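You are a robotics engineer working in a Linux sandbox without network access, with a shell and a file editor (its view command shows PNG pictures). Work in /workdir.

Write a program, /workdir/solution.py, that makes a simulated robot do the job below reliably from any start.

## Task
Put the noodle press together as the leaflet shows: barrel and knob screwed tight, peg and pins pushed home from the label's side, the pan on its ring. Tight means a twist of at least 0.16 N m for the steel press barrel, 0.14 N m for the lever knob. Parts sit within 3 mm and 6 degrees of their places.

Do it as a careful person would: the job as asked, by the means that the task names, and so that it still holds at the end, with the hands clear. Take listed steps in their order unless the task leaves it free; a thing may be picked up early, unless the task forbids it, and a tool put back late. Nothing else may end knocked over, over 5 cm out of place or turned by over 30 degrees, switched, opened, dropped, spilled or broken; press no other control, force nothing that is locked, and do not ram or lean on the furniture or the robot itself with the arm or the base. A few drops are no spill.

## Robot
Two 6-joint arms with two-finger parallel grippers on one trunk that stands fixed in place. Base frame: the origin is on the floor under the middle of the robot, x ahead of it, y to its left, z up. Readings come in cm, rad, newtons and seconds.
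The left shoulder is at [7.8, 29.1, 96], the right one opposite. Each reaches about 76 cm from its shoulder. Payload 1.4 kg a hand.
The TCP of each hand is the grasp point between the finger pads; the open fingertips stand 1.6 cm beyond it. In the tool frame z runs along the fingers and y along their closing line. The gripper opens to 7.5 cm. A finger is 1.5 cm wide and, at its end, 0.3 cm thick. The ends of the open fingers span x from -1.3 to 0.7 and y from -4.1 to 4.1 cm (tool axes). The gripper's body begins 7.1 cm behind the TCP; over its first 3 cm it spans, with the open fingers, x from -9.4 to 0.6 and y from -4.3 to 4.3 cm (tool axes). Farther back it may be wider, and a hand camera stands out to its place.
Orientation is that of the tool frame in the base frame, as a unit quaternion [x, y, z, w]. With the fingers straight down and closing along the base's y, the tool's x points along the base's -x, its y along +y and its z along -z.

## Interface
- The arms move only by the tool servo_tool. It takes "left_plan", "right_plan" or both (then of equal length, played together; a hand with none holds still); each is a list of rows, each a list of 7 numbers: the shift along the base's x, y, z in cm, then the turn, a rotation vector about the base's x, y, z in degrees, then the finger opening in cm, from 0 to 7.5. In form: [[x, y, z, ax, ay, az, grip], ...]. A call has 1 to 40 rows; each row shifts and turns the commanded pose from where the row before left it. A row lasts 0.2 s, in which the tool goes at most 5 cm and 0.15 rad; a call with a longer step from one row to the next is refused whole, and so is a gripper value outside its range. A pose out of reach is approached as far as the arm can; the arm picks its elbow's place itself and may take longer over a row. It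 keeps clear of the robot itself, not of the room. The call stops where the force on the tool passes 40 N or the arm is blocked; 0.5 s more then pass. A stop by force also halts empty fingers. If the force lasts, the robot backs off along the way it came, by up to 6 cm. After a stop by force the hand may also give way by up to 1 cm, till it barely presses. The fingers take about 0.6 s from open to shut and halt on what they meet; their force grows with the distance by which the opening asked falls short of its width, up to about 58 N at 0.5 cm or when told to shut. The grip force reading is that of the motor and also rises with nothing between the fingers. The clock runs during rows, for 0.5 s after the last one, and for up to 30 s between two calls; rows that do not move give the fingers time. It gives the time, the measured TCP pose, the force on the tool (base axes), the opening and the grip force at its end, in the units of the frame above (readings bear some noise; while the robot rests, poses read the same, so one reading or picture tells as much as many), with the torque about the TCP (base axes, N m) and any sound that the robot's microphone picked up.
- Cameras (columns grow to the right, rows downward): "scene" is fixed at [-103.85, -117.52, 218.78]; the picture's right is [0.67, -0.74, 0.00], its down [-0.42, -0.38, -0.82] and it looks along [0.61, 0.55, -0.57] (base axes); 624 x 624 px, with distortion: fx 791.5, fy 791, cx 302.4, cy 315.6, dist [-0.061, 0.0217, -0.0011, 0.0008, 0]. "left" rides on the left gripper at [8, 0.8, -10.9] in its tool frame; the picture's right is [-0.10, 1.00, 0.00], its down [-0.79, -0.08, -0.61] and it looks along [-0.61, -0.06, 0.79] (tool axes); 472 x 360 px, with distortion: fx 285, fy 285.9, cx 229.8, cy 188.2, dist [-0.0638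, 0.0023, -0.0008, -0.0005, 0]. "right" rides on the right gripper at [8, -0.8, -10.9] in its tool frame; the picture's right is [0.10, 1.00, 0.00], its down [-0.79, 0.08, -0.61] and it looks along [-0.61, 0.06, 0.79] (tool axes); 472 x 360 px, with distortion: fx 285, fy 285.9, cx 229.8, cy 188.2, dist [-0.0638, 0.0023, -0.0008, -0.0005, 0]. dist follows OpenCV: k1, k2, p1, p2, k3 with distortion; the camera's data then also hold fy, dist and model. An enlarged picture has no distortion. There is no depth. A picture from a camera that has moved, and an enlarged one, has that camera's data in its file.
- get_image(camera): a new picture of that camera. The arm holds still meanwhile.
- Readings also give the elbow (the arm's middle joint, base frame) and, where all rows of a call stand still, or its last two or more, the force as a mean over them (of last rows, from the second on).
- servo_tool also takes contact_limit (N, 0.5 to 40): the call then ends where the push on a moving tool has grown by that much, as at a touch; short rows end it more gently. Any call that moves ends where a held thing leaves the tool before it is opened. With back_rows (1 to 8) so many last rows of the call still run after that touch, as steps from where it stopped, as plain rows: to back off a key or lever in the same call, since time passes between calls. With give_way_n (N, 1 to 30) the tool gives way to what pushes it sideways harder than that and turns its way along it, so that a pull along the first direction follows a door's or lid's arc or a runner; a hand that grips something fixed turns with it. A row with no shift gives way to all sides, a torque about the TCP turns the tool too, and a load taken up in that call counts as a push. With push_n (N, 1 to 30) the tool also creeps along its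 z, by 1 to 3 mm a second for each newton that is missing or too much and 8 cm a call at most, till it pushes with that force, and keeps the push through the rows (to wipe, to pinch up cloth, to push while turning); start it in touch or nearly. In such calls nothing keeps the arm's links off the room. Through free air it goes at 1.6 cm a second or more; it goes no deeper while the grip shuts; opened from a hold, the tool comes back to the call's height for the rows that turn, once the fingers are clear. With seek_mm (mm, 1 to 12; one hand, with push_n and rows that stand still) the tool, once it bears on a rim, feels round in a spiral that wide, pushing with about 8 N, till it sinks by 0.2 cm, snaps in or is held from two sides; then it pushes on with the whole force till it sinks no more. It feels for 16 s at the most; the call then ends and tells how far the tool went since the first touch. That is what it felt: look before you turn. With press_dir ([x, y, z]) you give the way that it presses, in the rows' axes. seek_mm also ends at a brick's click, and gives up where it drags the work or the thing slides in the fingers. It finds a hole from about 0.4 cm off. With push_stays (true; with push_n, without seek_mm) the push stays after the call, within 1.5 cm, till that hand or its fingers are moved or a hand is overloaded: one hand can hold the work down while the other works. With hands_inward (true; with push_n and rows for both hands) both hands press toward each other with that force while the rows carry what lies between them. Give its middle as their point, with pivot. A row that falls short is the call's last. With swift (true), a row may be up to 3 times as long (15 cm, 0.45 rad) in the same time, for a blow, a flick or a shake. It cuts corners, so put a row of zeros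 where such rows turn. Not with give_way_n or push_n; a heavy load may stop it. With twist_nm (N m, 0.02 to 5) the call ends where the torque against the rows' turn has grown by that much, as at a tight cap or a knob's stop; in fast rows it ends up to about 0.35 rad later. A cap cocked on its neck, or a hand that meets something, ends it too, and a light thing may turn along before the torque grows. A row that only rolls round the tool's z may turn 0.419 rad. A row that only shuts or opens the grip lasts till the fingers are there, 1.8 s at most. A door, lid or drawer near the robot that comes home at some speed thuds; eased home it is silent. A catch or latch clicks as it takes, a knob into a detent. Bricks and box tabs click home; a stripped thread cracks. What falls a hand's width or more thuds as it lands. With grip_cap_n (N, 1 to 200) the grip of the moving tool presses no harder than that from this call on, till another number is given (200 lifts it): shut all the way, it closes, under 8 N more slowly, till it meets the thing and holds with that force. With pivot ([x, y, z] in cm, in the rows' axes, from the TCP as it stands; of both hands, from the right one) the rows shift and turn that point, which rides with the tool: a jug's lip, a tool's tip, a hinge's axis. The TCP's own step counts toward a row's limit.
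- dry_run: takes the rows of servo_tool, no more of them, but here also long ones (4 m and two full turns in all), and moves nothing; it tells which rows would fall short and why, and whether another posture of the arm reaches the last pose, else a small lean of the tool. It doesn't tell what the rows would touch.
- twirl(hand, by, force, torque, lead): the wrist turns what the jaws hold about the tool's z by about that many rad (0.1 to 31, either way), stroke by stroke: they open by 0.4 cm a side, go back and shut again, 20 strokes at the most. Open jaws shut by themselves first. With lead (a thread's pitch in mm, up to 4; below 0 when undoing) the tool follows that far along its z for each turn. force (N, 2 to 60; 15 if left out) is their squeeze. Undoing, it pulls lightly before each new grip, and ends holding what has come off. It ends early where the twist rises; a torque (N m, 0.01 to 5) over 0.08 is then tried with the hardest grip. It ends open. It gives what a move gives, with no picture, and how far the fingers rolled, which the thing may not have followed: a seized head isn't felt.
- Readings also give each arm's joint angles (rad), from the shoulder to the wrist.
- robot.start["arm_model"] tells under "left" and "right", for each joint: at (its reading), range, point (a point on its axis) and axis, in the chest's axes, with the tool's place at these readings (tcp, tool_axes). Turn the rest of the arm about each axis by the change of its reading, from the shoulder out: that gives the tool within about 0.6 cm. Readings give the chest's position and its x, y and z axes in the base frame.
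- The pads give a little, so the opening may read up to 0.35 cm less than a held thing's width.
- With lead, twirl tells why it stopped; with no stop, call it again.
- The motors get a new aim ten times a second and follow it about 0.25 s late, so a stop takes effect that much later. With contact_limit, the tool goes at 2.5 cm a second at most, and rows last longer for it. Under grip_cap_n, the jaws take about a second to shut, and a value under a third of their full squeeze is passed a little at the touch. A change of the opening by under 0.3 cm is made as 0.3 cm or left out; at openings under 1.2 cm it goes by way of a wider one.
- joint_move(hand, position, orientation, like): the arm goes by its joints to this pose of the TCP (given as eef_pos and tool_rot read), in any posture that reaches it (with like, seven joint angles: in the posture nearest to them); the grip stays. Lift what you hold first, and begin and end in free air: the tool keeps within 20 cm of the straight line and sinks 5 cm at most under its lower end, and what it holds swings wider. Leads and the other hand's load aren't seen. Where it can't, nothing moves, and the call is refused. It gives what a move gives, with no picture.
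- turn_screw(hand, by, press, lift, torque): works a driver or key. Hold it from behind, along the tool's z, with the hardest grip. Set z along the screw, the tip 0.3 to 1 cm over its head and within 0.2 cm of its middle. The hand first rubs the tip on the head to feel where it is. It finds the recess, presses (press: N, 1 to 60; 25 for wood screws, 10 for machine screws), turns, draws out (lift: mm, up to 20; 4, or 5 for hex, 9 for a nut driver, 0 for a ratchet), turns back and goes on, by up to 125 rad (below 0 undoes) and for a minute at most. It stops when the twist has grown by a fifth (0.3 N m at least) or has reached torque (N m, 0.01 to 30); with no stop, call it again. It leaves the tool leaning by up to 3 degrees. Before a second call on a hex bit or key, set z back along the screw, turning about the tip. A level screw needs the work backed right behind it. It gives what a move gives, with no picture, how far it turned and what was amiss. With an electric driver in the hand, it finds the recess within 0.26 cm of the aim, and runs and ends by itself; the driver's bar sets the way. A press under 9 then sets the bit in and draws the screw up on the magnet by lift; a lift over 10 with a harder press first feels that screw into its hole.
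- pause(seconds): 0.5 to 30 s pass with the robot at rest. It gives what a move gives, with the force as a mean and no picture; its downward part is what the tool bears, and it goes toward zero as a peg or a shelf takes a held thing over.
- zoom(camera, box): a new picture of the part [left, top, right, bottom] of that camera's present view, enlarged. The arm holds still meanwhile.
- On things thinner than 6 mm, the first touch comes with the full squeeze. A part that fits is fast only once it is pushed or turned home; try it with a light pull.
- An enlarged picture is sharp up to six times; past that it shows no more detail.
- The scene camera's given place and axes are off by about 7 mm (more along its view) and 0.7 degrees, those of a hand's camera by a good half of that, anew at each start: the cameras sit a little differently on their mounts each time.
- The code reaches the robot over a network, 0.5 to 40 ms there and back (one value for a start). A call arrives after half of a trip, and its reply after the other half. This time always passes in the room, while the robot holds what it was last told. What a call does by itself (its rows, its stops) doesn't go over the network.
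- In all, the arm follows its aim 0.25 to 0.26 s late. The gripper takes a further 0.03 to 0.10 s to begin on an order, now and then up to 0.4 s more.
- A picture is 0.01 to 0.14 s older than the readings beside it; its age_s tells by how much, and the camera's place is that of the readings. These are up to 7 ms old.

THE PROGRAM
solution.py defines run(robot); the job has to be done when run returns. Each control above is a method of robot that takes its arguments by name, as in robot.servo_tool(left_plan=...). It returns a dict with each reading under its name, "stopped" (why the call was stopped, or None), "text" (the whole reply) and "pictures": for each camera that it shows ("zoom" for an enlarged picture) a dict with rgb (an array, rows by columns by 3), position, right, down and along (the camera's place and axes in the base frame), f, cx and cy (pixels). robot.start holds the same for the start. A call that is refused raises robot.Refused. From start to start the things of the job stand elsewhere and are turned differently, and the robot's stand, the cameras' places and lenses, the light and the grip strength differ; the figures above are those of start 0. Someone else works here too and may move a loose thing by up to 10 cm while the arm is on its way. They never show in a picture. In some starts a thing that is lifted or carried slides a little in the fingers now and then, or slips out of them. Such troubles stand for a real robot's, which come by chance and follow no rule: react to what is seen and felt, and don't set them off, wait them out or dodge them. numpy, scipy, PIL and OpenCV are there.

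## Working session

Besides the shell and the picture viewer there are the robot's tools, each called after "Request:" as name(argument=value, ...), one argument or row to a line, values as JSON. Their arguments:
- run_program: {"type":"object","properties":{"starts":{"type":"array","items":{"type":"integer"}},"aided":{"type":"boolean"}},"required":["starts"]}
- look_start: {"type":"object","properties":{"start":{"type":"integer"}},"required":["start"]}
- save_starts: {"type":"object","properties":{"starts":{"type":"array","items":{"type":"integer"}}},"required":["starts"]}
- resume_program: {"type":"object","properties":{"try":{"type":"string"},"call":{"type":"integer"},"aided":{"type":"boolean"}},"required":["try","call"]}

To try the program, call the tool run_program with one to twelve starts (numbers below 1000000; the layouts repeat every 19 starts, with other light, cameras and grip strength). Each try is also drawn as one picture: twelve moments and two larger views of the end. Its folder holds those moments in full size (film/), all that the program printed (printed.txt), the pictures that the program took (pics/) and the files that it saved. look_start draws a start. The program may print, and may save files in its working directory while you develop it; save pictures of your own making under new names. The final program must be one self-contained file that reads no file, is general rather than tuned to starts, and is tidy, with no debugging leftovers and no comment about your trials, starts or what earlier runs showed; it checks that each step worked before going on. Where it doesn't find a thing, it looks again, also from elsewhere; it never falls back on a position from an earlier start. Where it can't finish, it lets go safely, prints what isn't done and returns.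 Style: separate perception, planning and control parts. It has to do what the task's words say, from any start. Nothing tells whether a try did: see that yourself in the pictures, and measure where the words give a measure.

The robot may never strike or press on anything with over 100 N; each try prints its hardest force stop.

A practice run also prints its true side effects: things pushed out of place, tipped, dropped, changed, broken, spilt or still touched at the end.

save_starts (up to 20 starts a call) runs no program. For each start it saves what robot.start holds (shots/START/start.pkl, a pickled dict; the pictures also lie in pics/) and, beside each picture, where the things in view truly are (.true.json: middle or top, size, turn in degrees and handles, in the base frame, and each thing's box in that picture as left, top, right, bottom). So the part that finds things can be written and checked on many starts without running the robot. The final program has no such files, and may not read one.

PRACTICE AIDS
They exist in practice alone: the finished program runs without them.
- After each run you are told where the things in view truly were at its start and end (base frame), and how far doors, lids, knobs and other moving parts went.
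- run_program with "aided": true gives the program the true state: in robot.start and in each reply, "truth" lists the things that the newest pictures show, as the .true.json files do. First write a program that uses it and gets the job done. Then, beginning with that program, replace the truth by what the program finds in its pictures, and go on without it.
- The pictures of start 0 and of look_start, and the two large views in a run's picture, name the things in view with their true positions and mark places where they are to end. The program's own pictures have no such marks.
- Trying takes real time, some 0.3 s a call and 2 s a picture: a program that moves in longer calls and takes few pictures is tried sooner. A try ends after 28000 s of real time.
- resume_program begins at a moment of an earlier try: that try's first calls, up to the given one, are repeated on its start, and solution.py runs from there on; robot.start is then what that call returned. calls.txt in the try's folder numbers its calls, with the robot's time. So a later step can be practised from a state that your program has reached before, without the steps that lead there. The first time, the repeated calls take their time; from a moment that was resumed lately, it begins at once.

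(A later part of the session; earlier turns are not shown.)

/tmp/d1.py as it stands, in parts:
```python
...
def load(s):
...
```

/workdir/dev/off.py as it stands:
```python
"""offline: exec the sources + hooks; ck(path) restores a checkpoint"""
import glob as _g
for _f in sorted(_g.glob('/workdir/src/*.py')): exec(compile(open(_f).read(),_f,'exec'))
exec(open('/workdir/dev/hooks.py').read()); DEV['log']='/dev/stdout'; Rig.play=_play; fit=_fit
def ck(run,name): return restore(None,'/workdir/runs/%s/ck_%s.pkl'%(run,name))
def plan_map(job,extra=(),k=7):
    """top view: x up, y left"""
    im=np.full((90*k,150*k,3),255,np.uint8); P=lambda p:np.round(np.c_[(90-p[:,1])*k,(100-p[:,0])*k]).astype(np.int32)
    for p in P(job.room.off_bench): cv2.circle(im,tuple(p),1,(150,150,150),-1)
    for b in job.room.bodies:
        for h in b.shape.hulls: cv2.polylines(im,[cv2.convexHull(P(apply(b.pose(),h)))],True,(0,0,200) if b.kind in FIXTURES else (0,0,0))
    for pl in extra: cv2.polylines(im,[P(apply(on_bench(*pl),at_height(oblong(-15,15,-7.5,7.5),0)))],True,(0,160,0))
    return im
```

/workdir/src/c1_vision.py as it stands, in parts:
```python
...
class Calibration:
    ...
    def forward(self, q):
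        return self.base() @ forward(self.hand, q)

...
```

```bash
cd /workdir && cut -c1-230 runs/026_start3/log.txt | grep -v "^\[[0-9]*\] refind" | head -190; cat runs/026_start3/printed.txt | tail
```

```text
[604] resumed /workdir/runs/025_start3/ck_pivot_pin.pkl
[604] relay pin left [43.66 48.34 -2.36] 4.89 0.35
[613] grip pin left 1.44 [ 0.    0.12 -0.09 -0.01 -0.02 -0.  ]
[616] hold pin 0.79 0.36 [-0.25 -0.01  0.21  0.    0.01  0.  ] down [ 0.31 -0.    0.95]
[622] fetch fork pin left 2.38 [ 0.    0.64 -0.77]
[629] grip pin left 1.44 [-0.12 -0.01  0.03  0.    0.02  0.  ]
[630] line up fork pin 0.72
[634] hold pin 0.52 0.29 [ 0.03 -0.05  0.07 -0.   -0.04  0.01] down [-0.65  0.01  0.76]
[634] measure [(0.65, 340), (0.71, 111), (0.49, 185)] stand [-0.23 -0.16  0.08 -0.    0.01 -0.01] part [-0.17 -0.02  0.11 -0.01  0.14  0.01] slack [-0.03 -0.08 -0.12  0.   -0.01  0.  ] guides [-0.04  0.02 -0.  ]
[641] measure [(0.65, 338), (0.76, 145), (0.52, 182)] stand [ 0.09  0.1   0.1  -0.    0.    0.  ] part [ 0.   -0.03 -0.01  0.   -0.03  0.  ] slack [-0.02 -0.03  0.01  0.   -0.01 -0.  ] guides [-0.04  0.02 -0.01]
[641] miss [-0.01 -0.13  0.26] [ 2.4  -0.28  0.36]
[646] measure [(0.66, 329), (0.76, 141), (0.51, 184)] stand [-0.02  0.06  0.08 -0.    0.   -0.  ] part [ 0.   -0.   -0.02 -0.    0.03  0.  ] slack [ 0.01 -0.05  0.01  0.   -0.01  0.  ] guides [-0.03  0.02 -0.01]
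[646] miss [ 0.06 -0.1  -0.28] [-2.34  0.01 -0.34]
[656] measure [(0.65, 339), (0.75, 144), (0.52, 183)] stand [ 0.01 -0.04  0.11 -0.    0.   -0.  ] part [ 0.04 -0.01  0.02  0.   -0.03  0.  ] slack [-0.01 -0.02  0.01  0.   -0.01  0.  ] guides [-0.03  0.02 -0.01]
[656] miss [ 0.02 -0.09  0.26] [ 2.65 -0.47 -0.67]
[659] backer [(0.0, 0), (0.0, 0), (0.59, 90), (0.74, 100), (0.52, 105), (0.73, 95), (0.0, 0), (0.76, 336), (0.0, 0)] [-0.01  0.06 -0.01 -0.   -0.01  0.  ] [ 0.25 -0.17 -0.95  0.97  0.    0.26 -0.04 -0.98  0.17]
[664] drive 0.0 0.0 at [-0.   -5.5  -0.32] [-0.74 -0.11  0.05] F [ 1.14 -1.01  1.4 ] back [ 0.04  0.21 -0.21] F [4.79 2.93 1.88]
[665] drive 0.0 0.0 at [-0.06 -5.45 -0.23] [-0.78  0.05  0.17] F [-3.87 -4.92  0.42] back [ 0.04  0.21 -0.2 ] F [5.61 1.92 2.37]
[666] drive 2.0 0.0 at [-0.03 -5.37 -0.21] [-0.99  0.15  0.24] F [-3.75 -7.71 -0.47] back [ 0.1   0.04 -0.17] F [5.3  3.82 2.47]
[667] drive 4.0 0.0 at [-0.03 -5.34 -0.16] [-0.84  0.01  0.32] F [ 1.54 -7.68  3.31] back [ 0.13  0.   -0.14] F [4.48 6.73 1.67]
[668] drive 6.0 0.0 at [-0.   -5.3  -0.27] [-0.71 -0.31  0.3 ] F [  1.85 -10.53   2.81] back [ 0.17 -0.03 -0.11] F [5.66 8.02 3.36]
[669] drive 8.0 0.0 at [ 0.01 -5.25 -0.14] [-0.7  -0.07  0.37] F [ -3.48 -11.91  -0.87] back [ 0.21 -0.09 -0.12] F [3.85 7.99 1.27]
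[670] drive 10.0 0.0 at [ 0.02 -5.23 -0.34] [-0.53 -0.57  0.31] F [  2.76 -13.79   1.61] back [ 0.24 -0.15 -0.11] F [ 4.75 12.23  1.76]
[671] drive 12.0 0.0 at [ 0.04 -5.15  0.  ] [-0.61  0.05  0.4 ] F [ -2.19 -18.15   0.14] back [ 0.28 -0.17 -0.09] F [ 5.95 13.3   1.85]
[672] drive 14.0 -0.07 at [ 0.02 -5.11  0.  ] [-0.52 -0.03  0.41] F [  2.63 -19.23   4.42] back [ 0.32 -0.23 -0.07] F [ 4.69 15.83  1.45]
[673] drive 16.0 -0.38 at [ 0.02 -5.06 -0.04] [-0.45 -0.3   0.5 ] F [  2.55 -22.26   2.73] back [ 0.35 -0.26 -0.07] F [ 6.53 17.54  1.94]
[674] drive 18.0 -0.83 at [ 0.02 -5.05 -0.05] [-0.33 -0.46  0.55] F [  3.02 -22.42   2.72] back [ 0.37 -0.31 -0.07] F [ 5.05 19.09  0.65]
[676] inserted fork pin short by 4.74
[682] measure [(0.68, 469), (0.75, 131), (0.56, 157)] stand [ 0.05  0.01  0.09 -0.    0.   -0.  ] part [ 0.04 -0.02 -0.02  0.   -0.09 -0.  ] slack [ 0.   -0.07  0.01  0.   -0.   -0.  ] guides [0.04 0.05 0.  ]
[682] miss [0.1  0.11 0.64] [ 5.45  0.01 -0.61]
[688] measure [(0.68, 466), (0.75, 131), (0.62, 154)] stand [-0.08 -0.    0.06 -0.    0.01  0.  ] part [ 0.02 -0.   -0.02  0.   -0.01 -0.  ] slack [ 0.02 -0.1  -0.01  0.   -0.   -0.  ] guides [0.01 0.06 0.  ]
[688] miss [-0.    0.14  0.02] [ 0.16  0.12 -0.05]
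[691] backer [(0.0, 0), (0.0, 0), (0.45, 79), (0.67, 122), (0.48, 107), (0.69, 81), (0.0, 0), (0.77, 364), (0.0, 0)] [-0.   -0.01  0.06 -0.   -0.    0.  ] [ 0.25 -0.17 -0.95  0.97 -0.    0.26 -0.04 -0.98  0.17]
[694] drive 0.0 0.0 at [-0.11 -5.72  0.11] [0.09 0.21 0.07] F [-4.09 -2.11 -0.47] back [-0.05  0.3  -0.1 ] F [5.31 2.24 3.47]
[695] drive 0.0 0.0 at [-0.15 -5.18 -0.09] [-0.24  0.58  0.06] F [-3.62 -3.22 -0.98] back [-0.05  0.3  -0.11] F [6.62 2.43 1.66]
[696] drive 0.0 0.0 at [-0.2  -5.04 -0.05] [-0.27  0.65  0.27] F [-3.78 -4.01 -1.18] back [-0.05  0.29 -0.11] F [6.34 2.52 1.76]
[697] drive 2.0 0.0 at [-0.18 -4.98 -0.03] [-0.24  0.49  0.47] F [-2.67 -8.28  0.42] back [ 0.12  0.03 -0.08] F [5.91 4.04 3.36]
[698] drive 4.0 0.0 at [-0.19 -4.87 -0.07] [-0.19  0.32  0.49] F [ 1.11 -6.8   2.2 ] back [ 0.15 -0.01 -0.07] F [5.74 6.1  1.96]
[699] drive 6.0 0.0 at [-0.16 -4.5  -0.03] [ 0.03 -0.15  0.51] F [-0.16 -7.43  2.2 ] back [ 0.22 -0.08 -0.06] F [4.61 5.84 2.57]
[700] drive 6.0 0.0 at [-0.17 -4.2  -0.04] [-0.19  0.28  0.47] F [ -3.66 -10.27  -0.77] back [ 0.23 -0.09 -0.07] F [6.35 7.58 2.86]
[701] drive 6.0 0.0 at [-0.2  -3.85 -0.06] [-0.26  0.17  0.36] F [-2.67 -8.6  -0.18] back [ 0.23 -0.1  -0.07] F [5.28 6.25 2.67]
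[702] drive 6.0 0.0 at [-0.19 -3.57 -0.11] [-0.31  0.19  0.35] F [-4.19 -9.67 -0.07] back [ 0.22 -0.1  -0.07] F [6.45 8.18 2.36]
[703] drive 6.0 0.0 at [-0.19 -3.2  -0.1 ] [-0.42  0.18  0.32] F [-3.46 -8.44 -0.27] back [ 0.22 -0.1  -0.07] F [6.36 7.58 3.16]
[704] drive 6.0 0.0 at [-0.2  -2.8  -0.06] [-0.5   0.27  0.35] F [-3.71 -9.83  0.03] back [ 0.22 -0.1  -0.07] F [6.32 7.8  2.76]
[705] drive 6.0 0.0 at [-0.14 -2.47 -0.08] [-0.57  0.21  0.32] F [-3.21 -8.   -0.68] back [ 0.24 -0.1  -0.08] F [6.26 7.61 2.26]
[706] drive 6.0 0.0 at [-0.21 -2.1  -0.06] [-0.61  0.25  0.57] F [-4.03 -8.88  0.33] back [ 0.24 -0.1  -0.08] F [6.44 6.92 1.96]
[707] drive 6.0 0.0 at [-0.21 -1.8  -0.06] [-0.45  0.29  0.4 ] F [-0.16 -8.06  2.21] back [ 0.24 -0.1  -0.08] F [6.54 7.52 2.26]
[708] drive 6.0 0.0 at [-0.23 -1.64 -0.06] [-0.25 -0.06  0.56] F [  0.58 -10.62   3.9 ] back [ 0.24 -0.1  -0.08] F [6.   7.17 1.66]
[709] drive 8.0 0.0 at [-0.17 -1.1  -0.  ] [-0.25  0.21  0.23] F [-4.35 -8.56 -0.27] back [ 0.28 -0.15 -0.08] F [5.37 9.07 2.66]
[710] drive 8.0 0.0 at [-0.23 -0.44 -0.02] [-0.35  0.28  0.4 ] F [-4.42 -9.07 -1.27] back [ 0.29 -0.15 -0.08] F [5.72 8.85 2.76]
[711] drive 8.0 0.0 at [-0.21  0.02  0.  ] [-0.31  0.56  0.19] F [ -4.79 -10.21  -0.17] back [ 0.28 -0.15 -0.08] F [5.49 9.76 1.46]
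[712] drive 8.0 0.0 at [-0.18  0.03  0.02] [-0.25  0.35  0.29] F [  0.73 -10.47   3.6 ] back [ 0.28 -0.15 -0.08] F [4.71 8.66 3.07]
[713] drive 10.0 0.0 at [-0.16  0.1   0.06] [-0.09  0.13  0.29] F [  0.95 -10.75   2.7 ] back [ 0.33 -0.19 -0.08] F [ 5.03 10.24  2.46]
[714] drive 12.0 -0.16 at [-0.2   0.13  0.07] [-0.02  0.2   0.31] F [  2.06 -14.39   3.69] back [ 0.37 -0.3  -0.08] F [ 8.14 13.84  3.34]
[715] drive 14.0 -0.76 at [-0.17  0.17  0.1 ] [0.1  0.25 0.21] F [  1.73 -15.02   3.  ] back [ 0.39 -0.34 -0.07] F [ 4.97 12.9   2.36]
[717] inserted fork pin short by -0.5
[724] measure [(0.65, 258), (0.77, 152), (0.54, 115)] stand [-0.04 -0.05  0.05 -0.    0.01  0.  ] part [-0.01 -0.22 -0.03  0.02 -0.    0.01] slack [ 0.02 -0.   -0.04 -0.    0.   -0.  ] guides [-0.02  0.07  0.  ]
[724] inspect fork pin [-0.01 -0.22 -0.03] [ 0.86 -0.    0.4 ]
[724] CHECKPOINT fork pin real 598 s
[724] relay head right [ 48.  -11.5   0. ] 6.18 0.0
[732] grip head right 4.1 [-0.17 -0.09 -0.29  0.   -0.    0.  ]
[735] hold head 0.74 0.19 [-0.11  0.07 -0.08  0.   -0.01  0.01] down [0.35 0.01 0.94]
[742] fetch head block left 3.71 [ 0.   -0.77 -0.64]
[752] grip head left 4.1 [ 0.09 -0.24  0.26 -0.01 -0.01  0.  ]
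[753] line up head block 1.41
[758] hold head 0.74 0.14 [-0.07  0.05 -0.11  0.01 -0.    0.01] down [ 0.76 -0.    0.65]
[758] measure [(0.7, 122), (0.58, 224), (0.66, 210), (0.76, 332)] stand [ 0.17 -0.14  0.06 -0.    0.    0.  ] part [-0.   -0.02  0.02  0.    0.    0.  ] slack [ 0.16  0.06 -0.27  0.01 -0.   -0.  ] guides [-0.03 -0.15  0.  ]
[769] measure [(0.69, 120), (0.56, 150), (0.59, 205), (0.74, 333)] stand [-0.05  0.16  0.09  0.    0.   -0.  ] part [-0.01 -0.02  0.01 -0.    0.    0.  ] slack [ 0.13 -0.   -0.17  0.   -0.    0.  ] guides [-0.03 -0.04  0.  ]
[769] miss [0.01 0.08 0.21] [-0.12 -0.56 -0.85]
[770] push 0.0 at [-0.01  0.01  1.37] [0.12 0.65 0.86] F [-7.46 -0.87  2.41]
[771] push 0.1 at [-0.01  0.05  0.23] [ 0.1   0.54 -0.23] F [ 0.98 -0.23  1.5 ]
[772] push 0.0 at [0.03 0.09 0.02] [ 0.27  0.21 -0.14] F [-2.24 -0.41  4.6 ]
[773] push 4.0 at [-0.    0.04 -0.08] [ 0.05 -0.11  0.32] F [ 2.22 -0.97  7.19]
[773] inserted head block short by -0.08
[778] measure [(0.69, 119), (0.55, 94), (0.82, 71), (0.7, 294)] stand [ 0.02 -0.    0.    0.    0.   -0.  ] part [-0.03  0.04  0.05 -0.   -0.    0.01] slack [ 0.1  -0.02 -0.16  0.   -0.   -0.  ] guides [ 0.   -0.01  0.01]
[778] inspect head block [-0.03  0.04  0.05] [-0.04 -0.04  0.47]
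[778] CHECKPOINT head block real 690 s
[778] relay knob left [43.5 45.5  0. ] 4.27 0.0
[781] TROUBLE the knob is not where it was
[782] search ['knob'] 3
[797] found [('barrel', array([38.59, 23.12,  1.89]), np.float64(1.0)), ('knob', array([ 45.34, -20.07,   0.  ]), np.float64(1.0))]
[797] relay knob left [39.  45.5  0. ] 4.69 0.0
[805] grip knob left 3.0 [ 0.03 -0.07 -0.11 -0.01 -0.01  0.  ]
[809] hold knob 0.55 0.17 [ 0.01  0.04  0.01  0.   -0.06 -0.  ] down [0.62 0.01 0.78]
[815] fetch knob left 2.45 [ 0.  0. -1.]
[820] grip knob left 3.0 [0.01 0.02 0.06 0.01 0.01 0.  ]
[821] line up knob 1.42
[825] hold knob 0.59 0.16 [-0.12 -0.01 -0.02  0.   -0.01 -0.  ] down [ 0.02 -0.01  1.  ]
[825] measure [(0.62, 480), (0.7, 408), (0.64, 150)] stand [-0.06  0.09 -0.06 -0.   -0.    0.  ] part [-0.11  0.03  0.19 -0.   -0.01 -0.  ] slack [ 0.03 -0.12  0.16  0.01 -0.   -0.  ] guides [-0.01 -0.02  0.  ]
[832] measure [(0.62, 477), (0.69, 380), (0.63, 148)] stand [ 0.06 -0.06 -0.08 -0.   -0.    0.  ] part [ 0.02  0.   -0.02  0.   -0.01  0.  ] slack [-0.05 -0.21  0.14  0.01 -0.   -0.  ] guides [-0.02 -0.03 -0.01]
[832] miss [-0.08  0.   -0.05] [ 0.5  -0.78  0.21]
[833] range -0.0 4.1
[835] stroke at [-0.11  0.16  0.51] roll 1.360 F [-4.7  1.4 -1.1] T [-0.01 -0.11  0.1 ] w 3.0
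[836] stroke at [-0.06  0.32  0.46] roll 2.725 F [ 3.5 -2.6  3.9] T [ 0.12 -0.09  0.06] w 3.0
[837] stroke at [0.06 0.31 0.47] roll 4.085 F [ 2.2 -2.3  3.9] T [-0.04 -0.15  0.07] w 3.0
[842] !! [] stopped in row 4 (left hand): the torque grew by the amount asked; the commanded pose is now the measured one
[847] stroke at [0.02 0.19 0.26] roll -0.038 F [-4.5  0.9 -0.5] T [-0.07 -0.22  0.03] w 3.0
[848] stroke at [0.12 0.1  0.28] roll -0.005 F [-4.9  1.3  0.6] T [ 0.07 -0.18  0.08] w 3.0
[849] stroke at [0.09 0.08 0.27] roll 0.017 F [-4.   1.3 -0.3] T [ 0.01 -0.01  0.06] w 3.0
[850] stroke at [0.12 0.22 0.28] roll 0.040 F [-5.4 -1.3 -0.3] T [ 0.15 -0.34  0.09] w 3.0
[851] stroke at [0.1  0.14 0.23] roll 0.075 F [-3.8  2.   0.4] T [-0.04 -0.06  0.05] w 3.0
[852] stroke at [0.1  0.09 0.2 ] roll 0.105 F [-4.4  1.4  0.7] T [ 0.02 -0.03  0.08] w 3.0
[853] stroke at [0.09 0.04 0.18] roll 0.137 F [-3.8  2.2 -0.2] T [0.06 0.02 0.04] w 3.0
[854] stroke at [0.07 0.04 0.2 ] roll 0.165 F [-2.8  0.6  0.6] T [ 0.   -0.07  0.08] w 3.0
[855] stroke at [0.08 0.04 0.21] roll 0.195 F [-3.1  1.1  0.1] T [-0.05  0.01  0.07] w 3.0
[856] stroke at [0.12 0.04 0.19] roll 0.231 F [-3.8  1.3  0.5] T [-0.04  0.02  0.07] w 3.0
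[857] stroke at [0.1  0.04 0.21] roll 0.253 F [-3.   2.2 -0.1] T [-0.05 -0.12  0.12] w 3.0
[862] stroke at [0.05 0.32 0.25] roll 1.319 F [-3.2  2.  -0.1] T [0.02 0.08 0.1 ] w 3.0
[863] stroke at [0.04 0.4  0.24] roll 2.685 F [ 0.8 -2.5  4.2] T [ 0.12 -0.43  0.14] w 3.0
[864] stroke at [-0.07  0.48  0.17] roll 4.060 F [ 1.5 -4.6  5. ] T [ 0.07 -0.16  0.07] w 3.0
[869] stroke at [-0.03  0.35  0.24] roll 1.327 F [-4.3  1.6 -0.1] T [-0.01  0.    0.03] w 3.0
[870] stroke at [0.02 0.42 0.26] roll 2.689 F [-0.2 -2.8  3.2] T [ 0.19 -0.47  0.1 ] w 3.0
[871] stroke at [0.01 0.54 0.17] roll 4.054 F [ 0.6 -3.5  3.2] T [-0.01 -0.09  0.04] w 3.0
[876] stroke at [-0.1   0.35  0.48] roll 1.334 F [-4.4  2.6  0.1] T [-0.03  0.03  0.09] w 3.0
[877] stroke at [-0.01  0.51  0.51] roll 2.696 F [ 0.3 -2.7  3.1] T [ 0.21 -0.48  0.1 ] w 3.0
[878] stroke at [0.04 0.64 0.44] roll 4.062 F [ 1.2 -3.2  3.7] T [-0.02 -0.15  0.07] w 3.0
[883] stroke at [-0.14  0.36  0.41] roll 1.344 F [-5.2  1.2  1.4] T [ 0.03 -0.02  0.08] w 3.0
[884] stroke at [-0.04  0.51  0.41] roll 2.703 F [ 2.2 -3.2  3.2] T [ 0.18 -0.47  0.07] w 3.0
[885] stroke at [0.11 0.67 0.4 ] roll 4.060 F [ 1.9 -3.1  2.8] T [ 0.   -0.18  0.07] w 3.0
[890] stroke at [-0.12  0.35  0.41] roll 1.339 F [-3.7  2.   0.1] T [-0.09  0.09  0.09] w 3.0
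[891] stroke at [-0.03  0.37  0.38] roll 2.706 F [ 3.3 -1.8  3.9] T [ 0.06 -0.13  0.11] w 3.0
[892] stroke at [0.03 0.56 0.31] roll 4.060 F [ 2.1 -2.2  4.5] T [-0.07 -0.13  0.07] w 3.0
[897] stroke at [-0.15  0.32  0.42] roll 1.330 F [-3.2  1.4 -0.3] T [-0.06  0.1   0.07] w 3.0
[898] stroke at [-0.07  0.44  0.32] roll 2.703 F [ 2.9 -1.8  3. ] T [ 0.09 -0.09  0.06] w 3.0
[899] stroke at [0.05 0.56 0.31] roll 4.063 F [ 2.1 -2.4  2.9] T [-0.03 -0.14  0.07] w 3.0
[904] stroke at [-0.28  0.3   0.52] roll 1.340 F [-4.6  1.9  0.6] T [-0.03  0.11  0.07] w 3.0
[905] stroke at [-0.13  0.57  0.46] roll 2.715 F [ 2.6 -1.4  3. ] T [-0.03 -0.1   0.09] w 3.0
[906] stroke at [0.17 0.72 0.44] roll 4.069 F [ 2.9 -2.5  3.3] T [-0.01 -0.17  0.06] w 3.0
[911] stroke at [-0.21  0.31  0.48] roll 1.355 F [-4.9  2.3 -2.4] T [-0.03 -0.08  0.08] w 3.0
[912] stroke at [-0.12  0.55  0.4 ] roll 2.717 F [ 3.3 -2.1  3.6] T [ 0.08 -0.1   0.11] w 3.0
[913] stroke at [0.16 0.69 0.34] roll 4.067 F [ 1.9 -3.1  2.4] T [-0.02 -0.17  0.05] w 3.0
[918] !! [] stopped in row 17 (left hand): the torque grew by the amount asked; the commanded pose is now the measured one
[923] stroke at [-0.15 -0.35 -0.78] roll 0.102 F [-0.5 -2.6  7.1] T [ 0.22 -0.11  0.45] w 3.0
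[929] measure [(0.66, 562), (0.71, 282), (0.69, 119)] stand [-0.03 -0.16  0.03 -0.   -0.   -0.01] part [ 0.01 -0.13 -0.09  0.01 -0.02  0.  ] slack [ 0.11 -0.11 -0.12  0.   -0.   -0.  ] guides [-0.01 -0.15  0.02]
[929] inspect knob [ 0.01 -0.13 -0.09] [ 0.76 -1.19  0.09]
[929] CHECKPOINT knob real 1436 s
[929] relay pan left [41.47 55.03 -2.36] 3.6 0.0
[937] grip pan left 1.52 [ 0.    0.03 -0.09  0.01  0.01 -0.  ]
[940] hold pan 0.75 0.21 [ 0.06  0.05  0.11  0.    0.01 -0.  ] down [ 0.51 -0.01  0.86]
[947] fetch pan left 1.28 [ 0.    0.64 -0.77]
[952] grip pan left 1.56 [ 0.04 -0.04  0.12  0.   -0.   -0.  ]
[953] line up pan 0.57
[957] hold pan 0.69 0.14 [-0.02 -0.   -0.08 -0.01 -0.01 -0.  ] down [-0.65 -0.01  0.76]
[957] measure [(0.71, 367), (0.7, 228)] stand [ 0.1   0.11 -0.09  0.    0.    0.01] part [-0.03 -0.01  0.05 -0.    0.01 -0.  ] slack [ 0.08 -0.2  -0.02  0.    0.   -0.  ] guides [0. 0. 0.]
[963] measure [(0.66, 685), (0.68, 198)] stand [ 0.03  0.14 -0.    0.    0.   -0.  ] part [-0.07 -0.01  0.02  0.    0.01  0.  ] slack [-0.01 -0.09  0.08  0.   -0.    0.  ] guides [0. 0. 0.]
[963] miss [-0.08 -0.19  0.15] [-0.74 -0.55  0.14]
[970] measure [(0.67, 689), (0.66, 179)] stand [-0.06 -0.01 -0.04  0.    0.01  0.  ] part [-0.02  0.02  0.07  0.    0.    0.  ] slack [ 0.04 -0.09  0.08  0.   -0.    0.  ] guides [0. 0. 0.]
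[970] miss [ 0.04 -0.05 -0.16] [-0.15 -1.    0.23]
[971] push 0.0 at [0.08 0.12 0.23] [ 1.01  1.03 -0.3 ] F [0.78 0.05 3.9 ]
[972] push 1.7 at [0.04 0.04 0.22] [ 1.69  0.83 -0.06] F [5.09 2.51 6.18]
[973] push 3.2 at [0.09 0.   0.11] [ 1.68  0.52 -0.67] F [4.38 1.59 8.38]
[974] push 4.0 at [0.13 0.03 0.08] [ 1.68  0.11 -0.92] F [5.52 1.84 9.18]
[974] inserted pan short by 0.08
[979] measure [(0.59, 706), (0.7, 261)] stand [-0.03 -0.08 -0.02 -0.    0.    0.  ] part [ 0.14 -0.17  0.1  -0.02 -0.01 -0.06] slack [ 0.09 -0.12  0.01 -0.   -0.    0.  ] guides [0. 0. 0.]
[979] inspect pan [ 0.14 -0.17  0.1 ] [-1.07 -0.5  -3.27]
[979] CHECKPOINT pan real 1516 s
END 979 12
```

View /workdir/runs/026_start3/film.png

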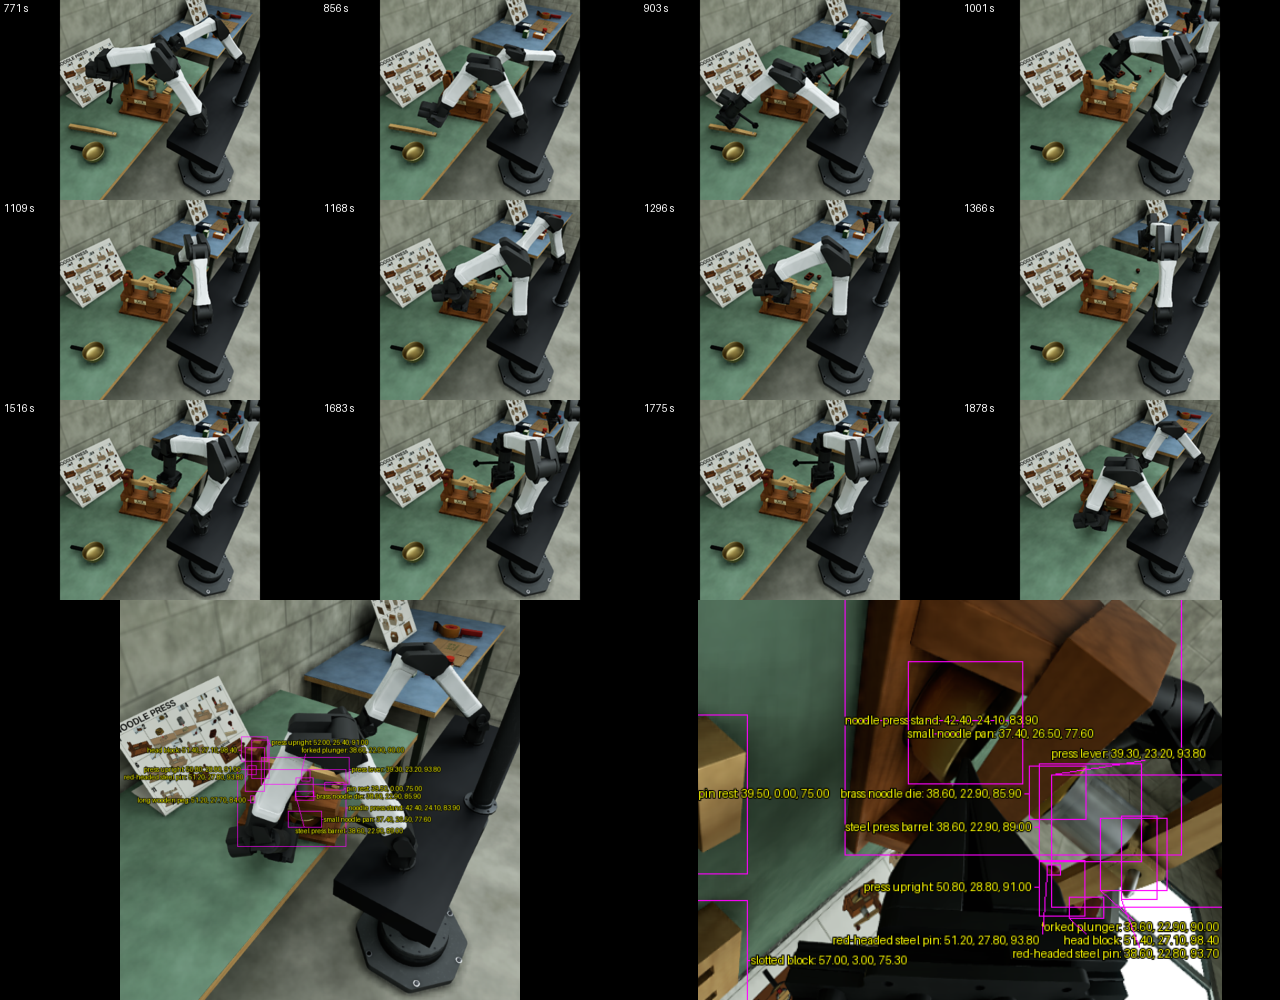

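```bash
cd /workdir
cat > /tmp/m1.py <<'E'
import sys
exec(open('/workdir/dev/off.py').read())
def moves(run):
    out=[]
    with open('/workdir/runs/%s/moves.pkl'%run,'rb') as f:
        while True:
            try: out.append(pickle.load(f))
            except EOFError: return out
np.set_printoptions(precision=0,suppress=True,linewidth=220)
a,b=int(sys.argv[2]),int(sys.argv[3])
for m in moves(sys.argv[1]):
    if a<=m['call']<=b:
        T=forward(m['hand'],m['read'])
        print(m['call'],m['hand'][0],'/'.join(m['who'][-2:])[:16].ljust(16),len(m['aims']),'daim',1e3*(m['aims'][-1]-m['aim0']),'dread',1e3*(m['read']-m['read0']),'trail',1e3*(m['aims'][-1]-m['read']),'bias',1e3*m['bias'],'fr',1e3*m['friction'],'z %.2f Tz %.2f'%(T[2,3],m['torque'][2]))
E
python3 /tmp/m1.py 026_start3 907 926; echo; python3 /tmp/m1.py 026_start3 634 656 | cut -c1-200; ls runs/026_start3 | tail -30
```

```text
907 l regrip/relax     2 daim [ -4.  17. -41.   2.  14.  24.] dread [-1.  2. -6.  3.  0. -0.] trail [ 18.  16.   6. -26.  -5. -11.] bias [ 17.  18.   0. -22.  -5. -11.] fr [12. 11. 21.  6. 12. 13.] z 97.19 Tz -0.03
908 l regrip/set_grip  1 daim [0. 0. 0. 0. 0. 0.] dread [ 0.  4. -7.  5. -0.  0.] trail [ 18.  12.  13. -30.  -5. -11.] bias [ 17.  18.   0. -22.  -5. -11.] fr [12. 11. 21.  6. 12. 13.] z 97.28 Tz -0.04
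909 l regrip/follow    35 daim [-328.  -30.   47.  -12.  -16. 3744.] dread [-343.  -27.   33.  -17.  -26. 3725.] trail [ 32.   9.  26. -26.   5.   8.] bias [ 17.  18.   0. -22.  -5. -11.] fr [12. 11. 21.  6. 12. 13.] z 97.32 Tz -0.07
910 l regrip/set_grip  1 daim [0. 0. 0. 0. 0. 0.] dread [ 0.  0.  0. -0.  0.  9.] trail [ 32.   8.  26. -25.   5.  -0.] bias [ 18.  19.   2. -27.  -6.  -8.] fr [12. 11. 22.  6. 11. 14.] z 97.31 Tz -0.05
911 l stroke/press     28 daim [   74.   248.  -236.    -4.    17. -1317.] dread [   72.   223.  -203.    11.    11. -1291.] trail [ 35.  33.  -7. -40.  11. -26.] bias [ 18.  19.   2. -27.  -6.  -8.] fr [12. 11. 22.  6. 11. 14.] z 97.33 Tz 0.08
912 l stroke/press     28 daim [  207.   -21.    40.   -15.     8. -1162.] dread [  206.     4.    -4.    -2.    21. -1156.] trail [ 36.   8.  37. -52.  -2. -31.] bias [ 18.  19.   2. -27.  -6.  -8.] fr [12. 11. 22.  6. 11. 14.] z 97.17 Tz 0.11
913 l stroke/press     28 daim [   52.  -212.   197.    21.   -23. -1287.] dread [   66.  -204.   188.    -2.    -8. -1283.] trail [ 21.   0.  46. -30. -18. -36.] bias [ 18.  19.   2. -27.  -6.  -8.] fr [12. 11. 22.  6. 11. 14.] z 96.99 Tz 0.05
914 l regrip/relax     2 daim [ -3.  19. -43.   3.  12.  27.] dread [-2.  1. -3.  2.  0.  0.] trail [ 20.  18.   5. -29.  -6.  -9.] bias [ 18.  19.   2. -27.  -6.  -8.] fr [12. 11. 22.  6. 11. 14.] z 97.04 Tz -0.03
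915 l regrip/set_grip  1 daim [0. 0. 0. 0. 0. 0.] dread [ 0. -2.  0. -3. -1. -2.] trail [ 19.  20.   5. -26.  -5.  -7.] bias [ 18.  19.   2. -27.  -6.  -8.] fr [12. 11. 22.  6. 11. 14.] z 97.07 Tz 0.01
916 l regrip/follow    35 daim [-328.  -32.   46.  -10.  -14. 3743.] dread [-348.  -25.   17.   -3.  -26. 3722.] trail [ 39.  13.  34. -34.   6.  14.] bias [ 18.  19.   2. -27.  -6.  -8.] fr [12. 11. 22.  6. 11. 14.] z 97.49 Tz -0.02
917 l regrip/set_grip  1 daim [0. 0. 0. 0. 0. 0.] dread [ 5. -1.  0.  0.  4. 18.] trail [ 34.  13.  34. -34.   3.  -4.] bias [ 18.  21.   7. -33.  -5.  -5.] fr [12. 10. 23.  6. 11. 15.] z 97.48 Tz -0.07
918 l stroke/press     28 daim [   72.   247.  -243.     1.    18. -1313.] dread [  -3.  140. -124.   17.    3. -697.] trail [ 109.  120.  -85.  -49.   18. -620.] bias [ 18.  21.   7. -33.  -5.  -5.] fr [12. 10. 23.  6. 11. 15.] z 97.60 Tz 0.00
919 l regrip/relax     2 daim [ 18.  21.   7. -33.  -5.  -5.] dread [ 6.  4.  0. -4. -0.  8.] trail [ 12.  17.   6. -29.  -5. -13.] bias [ 18.  21.   7. -33.  -5.  -5.] fr [12. 10. 23.  6. 11. 15.] z 97.50 Tz 0.17
920 l regrip/set_grip  1 daim [0. 0. 0. 0. 0. 0.] dread [-1. -1. -0.  3.  1.  3.] trail [ 13.  18.   7. -32.  -6. -15.] bias [ 18.  21.   7. -33.  -5.  -5.] fr [12. 10. 23.  6. 11. 15.] z 97.52 Tz -0.01
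921 l regrip/follow    6 daim [  15. -131.  145.  -25.    5.  621.] dread [  23. -103.  143.  -58.   -9.  595.] trail [  5. -11.   9.   2.   9.  11.] bias [ 18.  21.   7. -33.  -5.  -5.] fr [12. 10. 23.  6. 11. 15.] z 96.19 Tz -0.04
922 l regrip/set_grip  1 daim [0. 0. 0. 0. 0. 0.] dread [ 2. -1.  1. -2.  2. 14.] trail [ 3. -9.  8.  3.  7. -3.] bias [  9.  12.  -2. -24.  -4.  -4.] fr [ 9. 13. 20.  9. 12. 15.] z 96.18 Tz -0.05
923 l stroke/press     1 daim [-38.   7.  28. -46.  14. -83.] dread [-21. -13.  17. -15.  -5. -30.] trail [-13.  11.  19. -27.  26. -56.] bias [  9.  12.  -2. -24.  -4.  -4.] fr [ 9. 13. 20.  9. 12. 15.] z 96.07 Tz 0.45
924 l let_go/relax     3 daim [ 22.   1. -22.   3. -31.  51.] dread [ 5.  1. -1.  0. -6.  5.] trail [  4.  11.  -1. -24.   1.  -9.] bias [  9.  12.  -2. -24.  -4.  -4.] fr [ 9. 13. 20.  9. 12. 15.] z 96.11 Tz 0.04
925 l let_go/set_grip  1 daim [0. 0. 0. 0. 0. 0.] dread [  0.   1.   0. -18.   0.  -1.] trail [ 3. 11. -2. -5.  1. -8.] bias [  9.  12.  -2. -24.  -4.  -4.] fr [ 9. 13. 20.  9. 12. 15.] z 96.10 Tz -0.04
926 l glide/follow     4 daim [ -10.   13. -177.  150.    0.  -19.] dread [  -2.    8. -158.  128.   -2.   -7.] trail [ -5.  15. -21.  17.   3. -20.] bias [  9.  12.  -2. -24.  -4.  -4.] fr [ 9. 13. 20.  9. 12. 15.] z 99.94 Tz 0.03

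635 l glide/follow     4 daim [ 89. -74.  20. -64. 118. 171.] dread [ 87. -69.  13. -38.  84. 139.] trail [ -1.   1. -11.   7.  15.  -0.] bias [ -3.  22. -24.  16.  -4. -14.] fr [ 3. 22. 10. 13. 14. 1
636 l settle/follow    1 daim [ 5.  0.  0.  0. 10.  0.] dread [ 7. -1.  0.  0. 17. 11.] trail [ -3.   2. -12.   7.   8. -11.] bias [ -4.  23. -23.  17.  -0. -13.] fr [ 3. 22. 11. 12. 15. 13.] z 95.51 
637 l settle/follow    1 daim [ 0. -4.  0.  0.  0.  0.] dread [-0. -1. -0.  1.  1.  0.] trail [ -3.  -1. -11.   6.   7. -12.] bias [ -5.  23. -23.  17.  -2. -13.] fr [ 3. 22. 11. 12. 15. 13.] z 95.54 
638 l settle/follow    1 daim [  0.   0.   0.   0.   0. -21.] dread [-0.  0. -0. -1. -0. -7.] trail [ -3.  -1. -11.   7.   7. -26.] bias [ -5.  22. -23.  17.  -2. -13.] fr [ 3. 23. 11. 12. 15. 13.] z 
639 l settle/follow    1 daim [ 0. -2.  0.  0.  0.  0.] dread [ 0. -0. -0.  0. -0.  0.] trail [ -3.  -3. -11.   6.   7. -26.] bias [ -5.  22. -23.  17.  -2. -13.] fr [ 3. 23. 11. 12. 15. 13.] z 95.54 
642 l settle/follow    2 daim [-31.   0.  20. -10. -65. -12.] dread [-21.  -2.  11.  -3. -35. -15.] trail [-14.  -1.  -3.  -1. -23. -24.] bias [ -5.  20. -23.  17.  -2. -13.] fr [ 3. 23. 11. 12. 15. 1
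643 l settle/follow    1 daim [-1. 55.  0.  0.  0.  0.] dread [-1. 20.  2.  0. -3. -0.] trail [-14.  33.  -5.  -1. -20. -23.] bias [ -8.  20. -18.  14.  -3. -12.] fr [ 4. 23. 12. 13. 15. 12.] z 95.30 
644 l settle/follow    1 daim [-10.   0.   0.   0. -11. -13.] dread [ -9.  -1.   1.  -1. -11.  -5.] trail [-15.  34.  -6.  -1. -20. -31.] bias [-10.  16. -18.  14.  -3. -12.] fr [ 4. 22. 12. 13. 15. 1
647 l settle/follow    2 daim [ 25. -63.   0.   0.  68.  56.] dread [ 14. -32.   7.  -6.  37.  30.] trail [ -4.   4. -12.   5.  10.  -5.] bias [-10.  16. -18.  14.  -3. -15.] fr [ 4. 22. 12. 13. 15. 1
648 l settle/follow    1 daim [0. 0. 0. 0. 4. 0.] dread [ 0. -0.  0. -0.  2.  2.] trail [ -4.   4. -13.   5.  13.  -7.] bias [ -9.  20. -18.  14.  -2. -16.] fr [ 5. 20. 12. 13. 15. 13.] z 95.54 Tz 0.0
649 l settle/follow    1 daim [ 6.  0.  0. -9.  0.  0.] dread [ 2. -1. -0. -4.  1.  1.] trail [ -0.   4. -12.   1.  12.  -7.] bias [ -9.  20. -18.  14.  -1. -16.] fr [ 5. 20. 12. 13. 16. 13.] z 95.54 
650 l settle/follow    1 daim [2. 0. 0. 0. 0. 0.] dread [ 2.  0.  0. -3. -1.  1.] trail [ -0.   4. -13.   3.  13.  -8.] bias [ -7.  20. -18.  14.  -1. -16.] fr [ 5. 20. 12. 13. 16. 13.] z 95.54 Tz -0.
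651 l settle/follow    1 daim [4. 0. 0. 0. 2. 0.] dread [ 8. -3. -0. -0.  9.  0.] trail [ -5.   7. -12.   3.   5.  -8.] bias [ -7.  20. -18.  14.  -1. -16.] fr [ 6. 20. 12. 13. 16. 13.] z 95.49 Tz 0.0
652 l settle/follow    1 daim [ 0.  0.  0.  0.  0. 11.] dread [-0.  0. -0.  1.  0.  4.] trail [ -4.   7. -12.   3.   5.  -1.] bias [ -8.  20. -18.  14.  -3. -16.] fr [ 5. 20. 12. 13. 15. 13.] z 95.49 
653 l settle/follow    1 daim [ 0. -9.  0.  0.  0.  0.] dread [ 0.  0. -0.  1. -0. -1.] trail [ -5.  -3. -12.   1.   6.  -0.] bias [ -8.  20. -18.  14.  -3. -15.] fr [ 5. 20. 12. 13. 15. 13.] z 95.50 
654 l settle/follow    1 daim [0. 0. 0. 0. 0. 2.] dread [-0. -3.  1. -1.  1.  6.] trail [ -4.   1. -12.   3.   5.  -4.] bias [ -8.  19. -18.  14.  -3. -15.] fr [ 5. 21. 12. 13. 15. 13.] z 95.55 Tz -0.
fit_0691_pin.jpg
fit_0724_pin.jpg
fit_0726_head.jpg
fit_0735_head.jpg
fit_0742_head.jpg
fit_0746_head.jpg
fit_0758_head.jpg
fit_0769_head.jpg
fit_0778_head.jpg
fit_0781_knob.jpg
fit_0800_knob.jpg
fit_0809_knob.jpg
fit_0815_knob.jpg
fit_0817_knob.jpg
fit_0825_knob.jpg
fit_0832_knob.jpg
fit_0929_knob.jpg
fit_0931_pan.jpg
fit_0940_pan.jpg
fit_0947_pan.jpg
fit_0949_pan.jpg
fit_0957_pan.jpg
fit_0963_pan.jpg
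fit_0970_pan.jpg
fit_0979_pan.jpg
log.txt
moves.pkl
pics
printed.txt
solution.py
```

```bash
cd /workdir/runs/026_start3 && python3 -c "
import cv2,numpy as np
ims=[cv2.imread('fit_%s_pin.jpg'%n) for n in ('0641','0646','0682','0688')]
print([i.shape for i in ims])
cv2.imwrite('/tmp/v.png',np.vstack([cv2.resize(i[40:300],None,fx=1.35,fy=1.35,interpolation=cv2.INTER_CUBIC) for i in ims]))"
```

```text
[(360, 944, 3), (360, 944, 3), (360, 944, 3), (360, 944, 3)]
```

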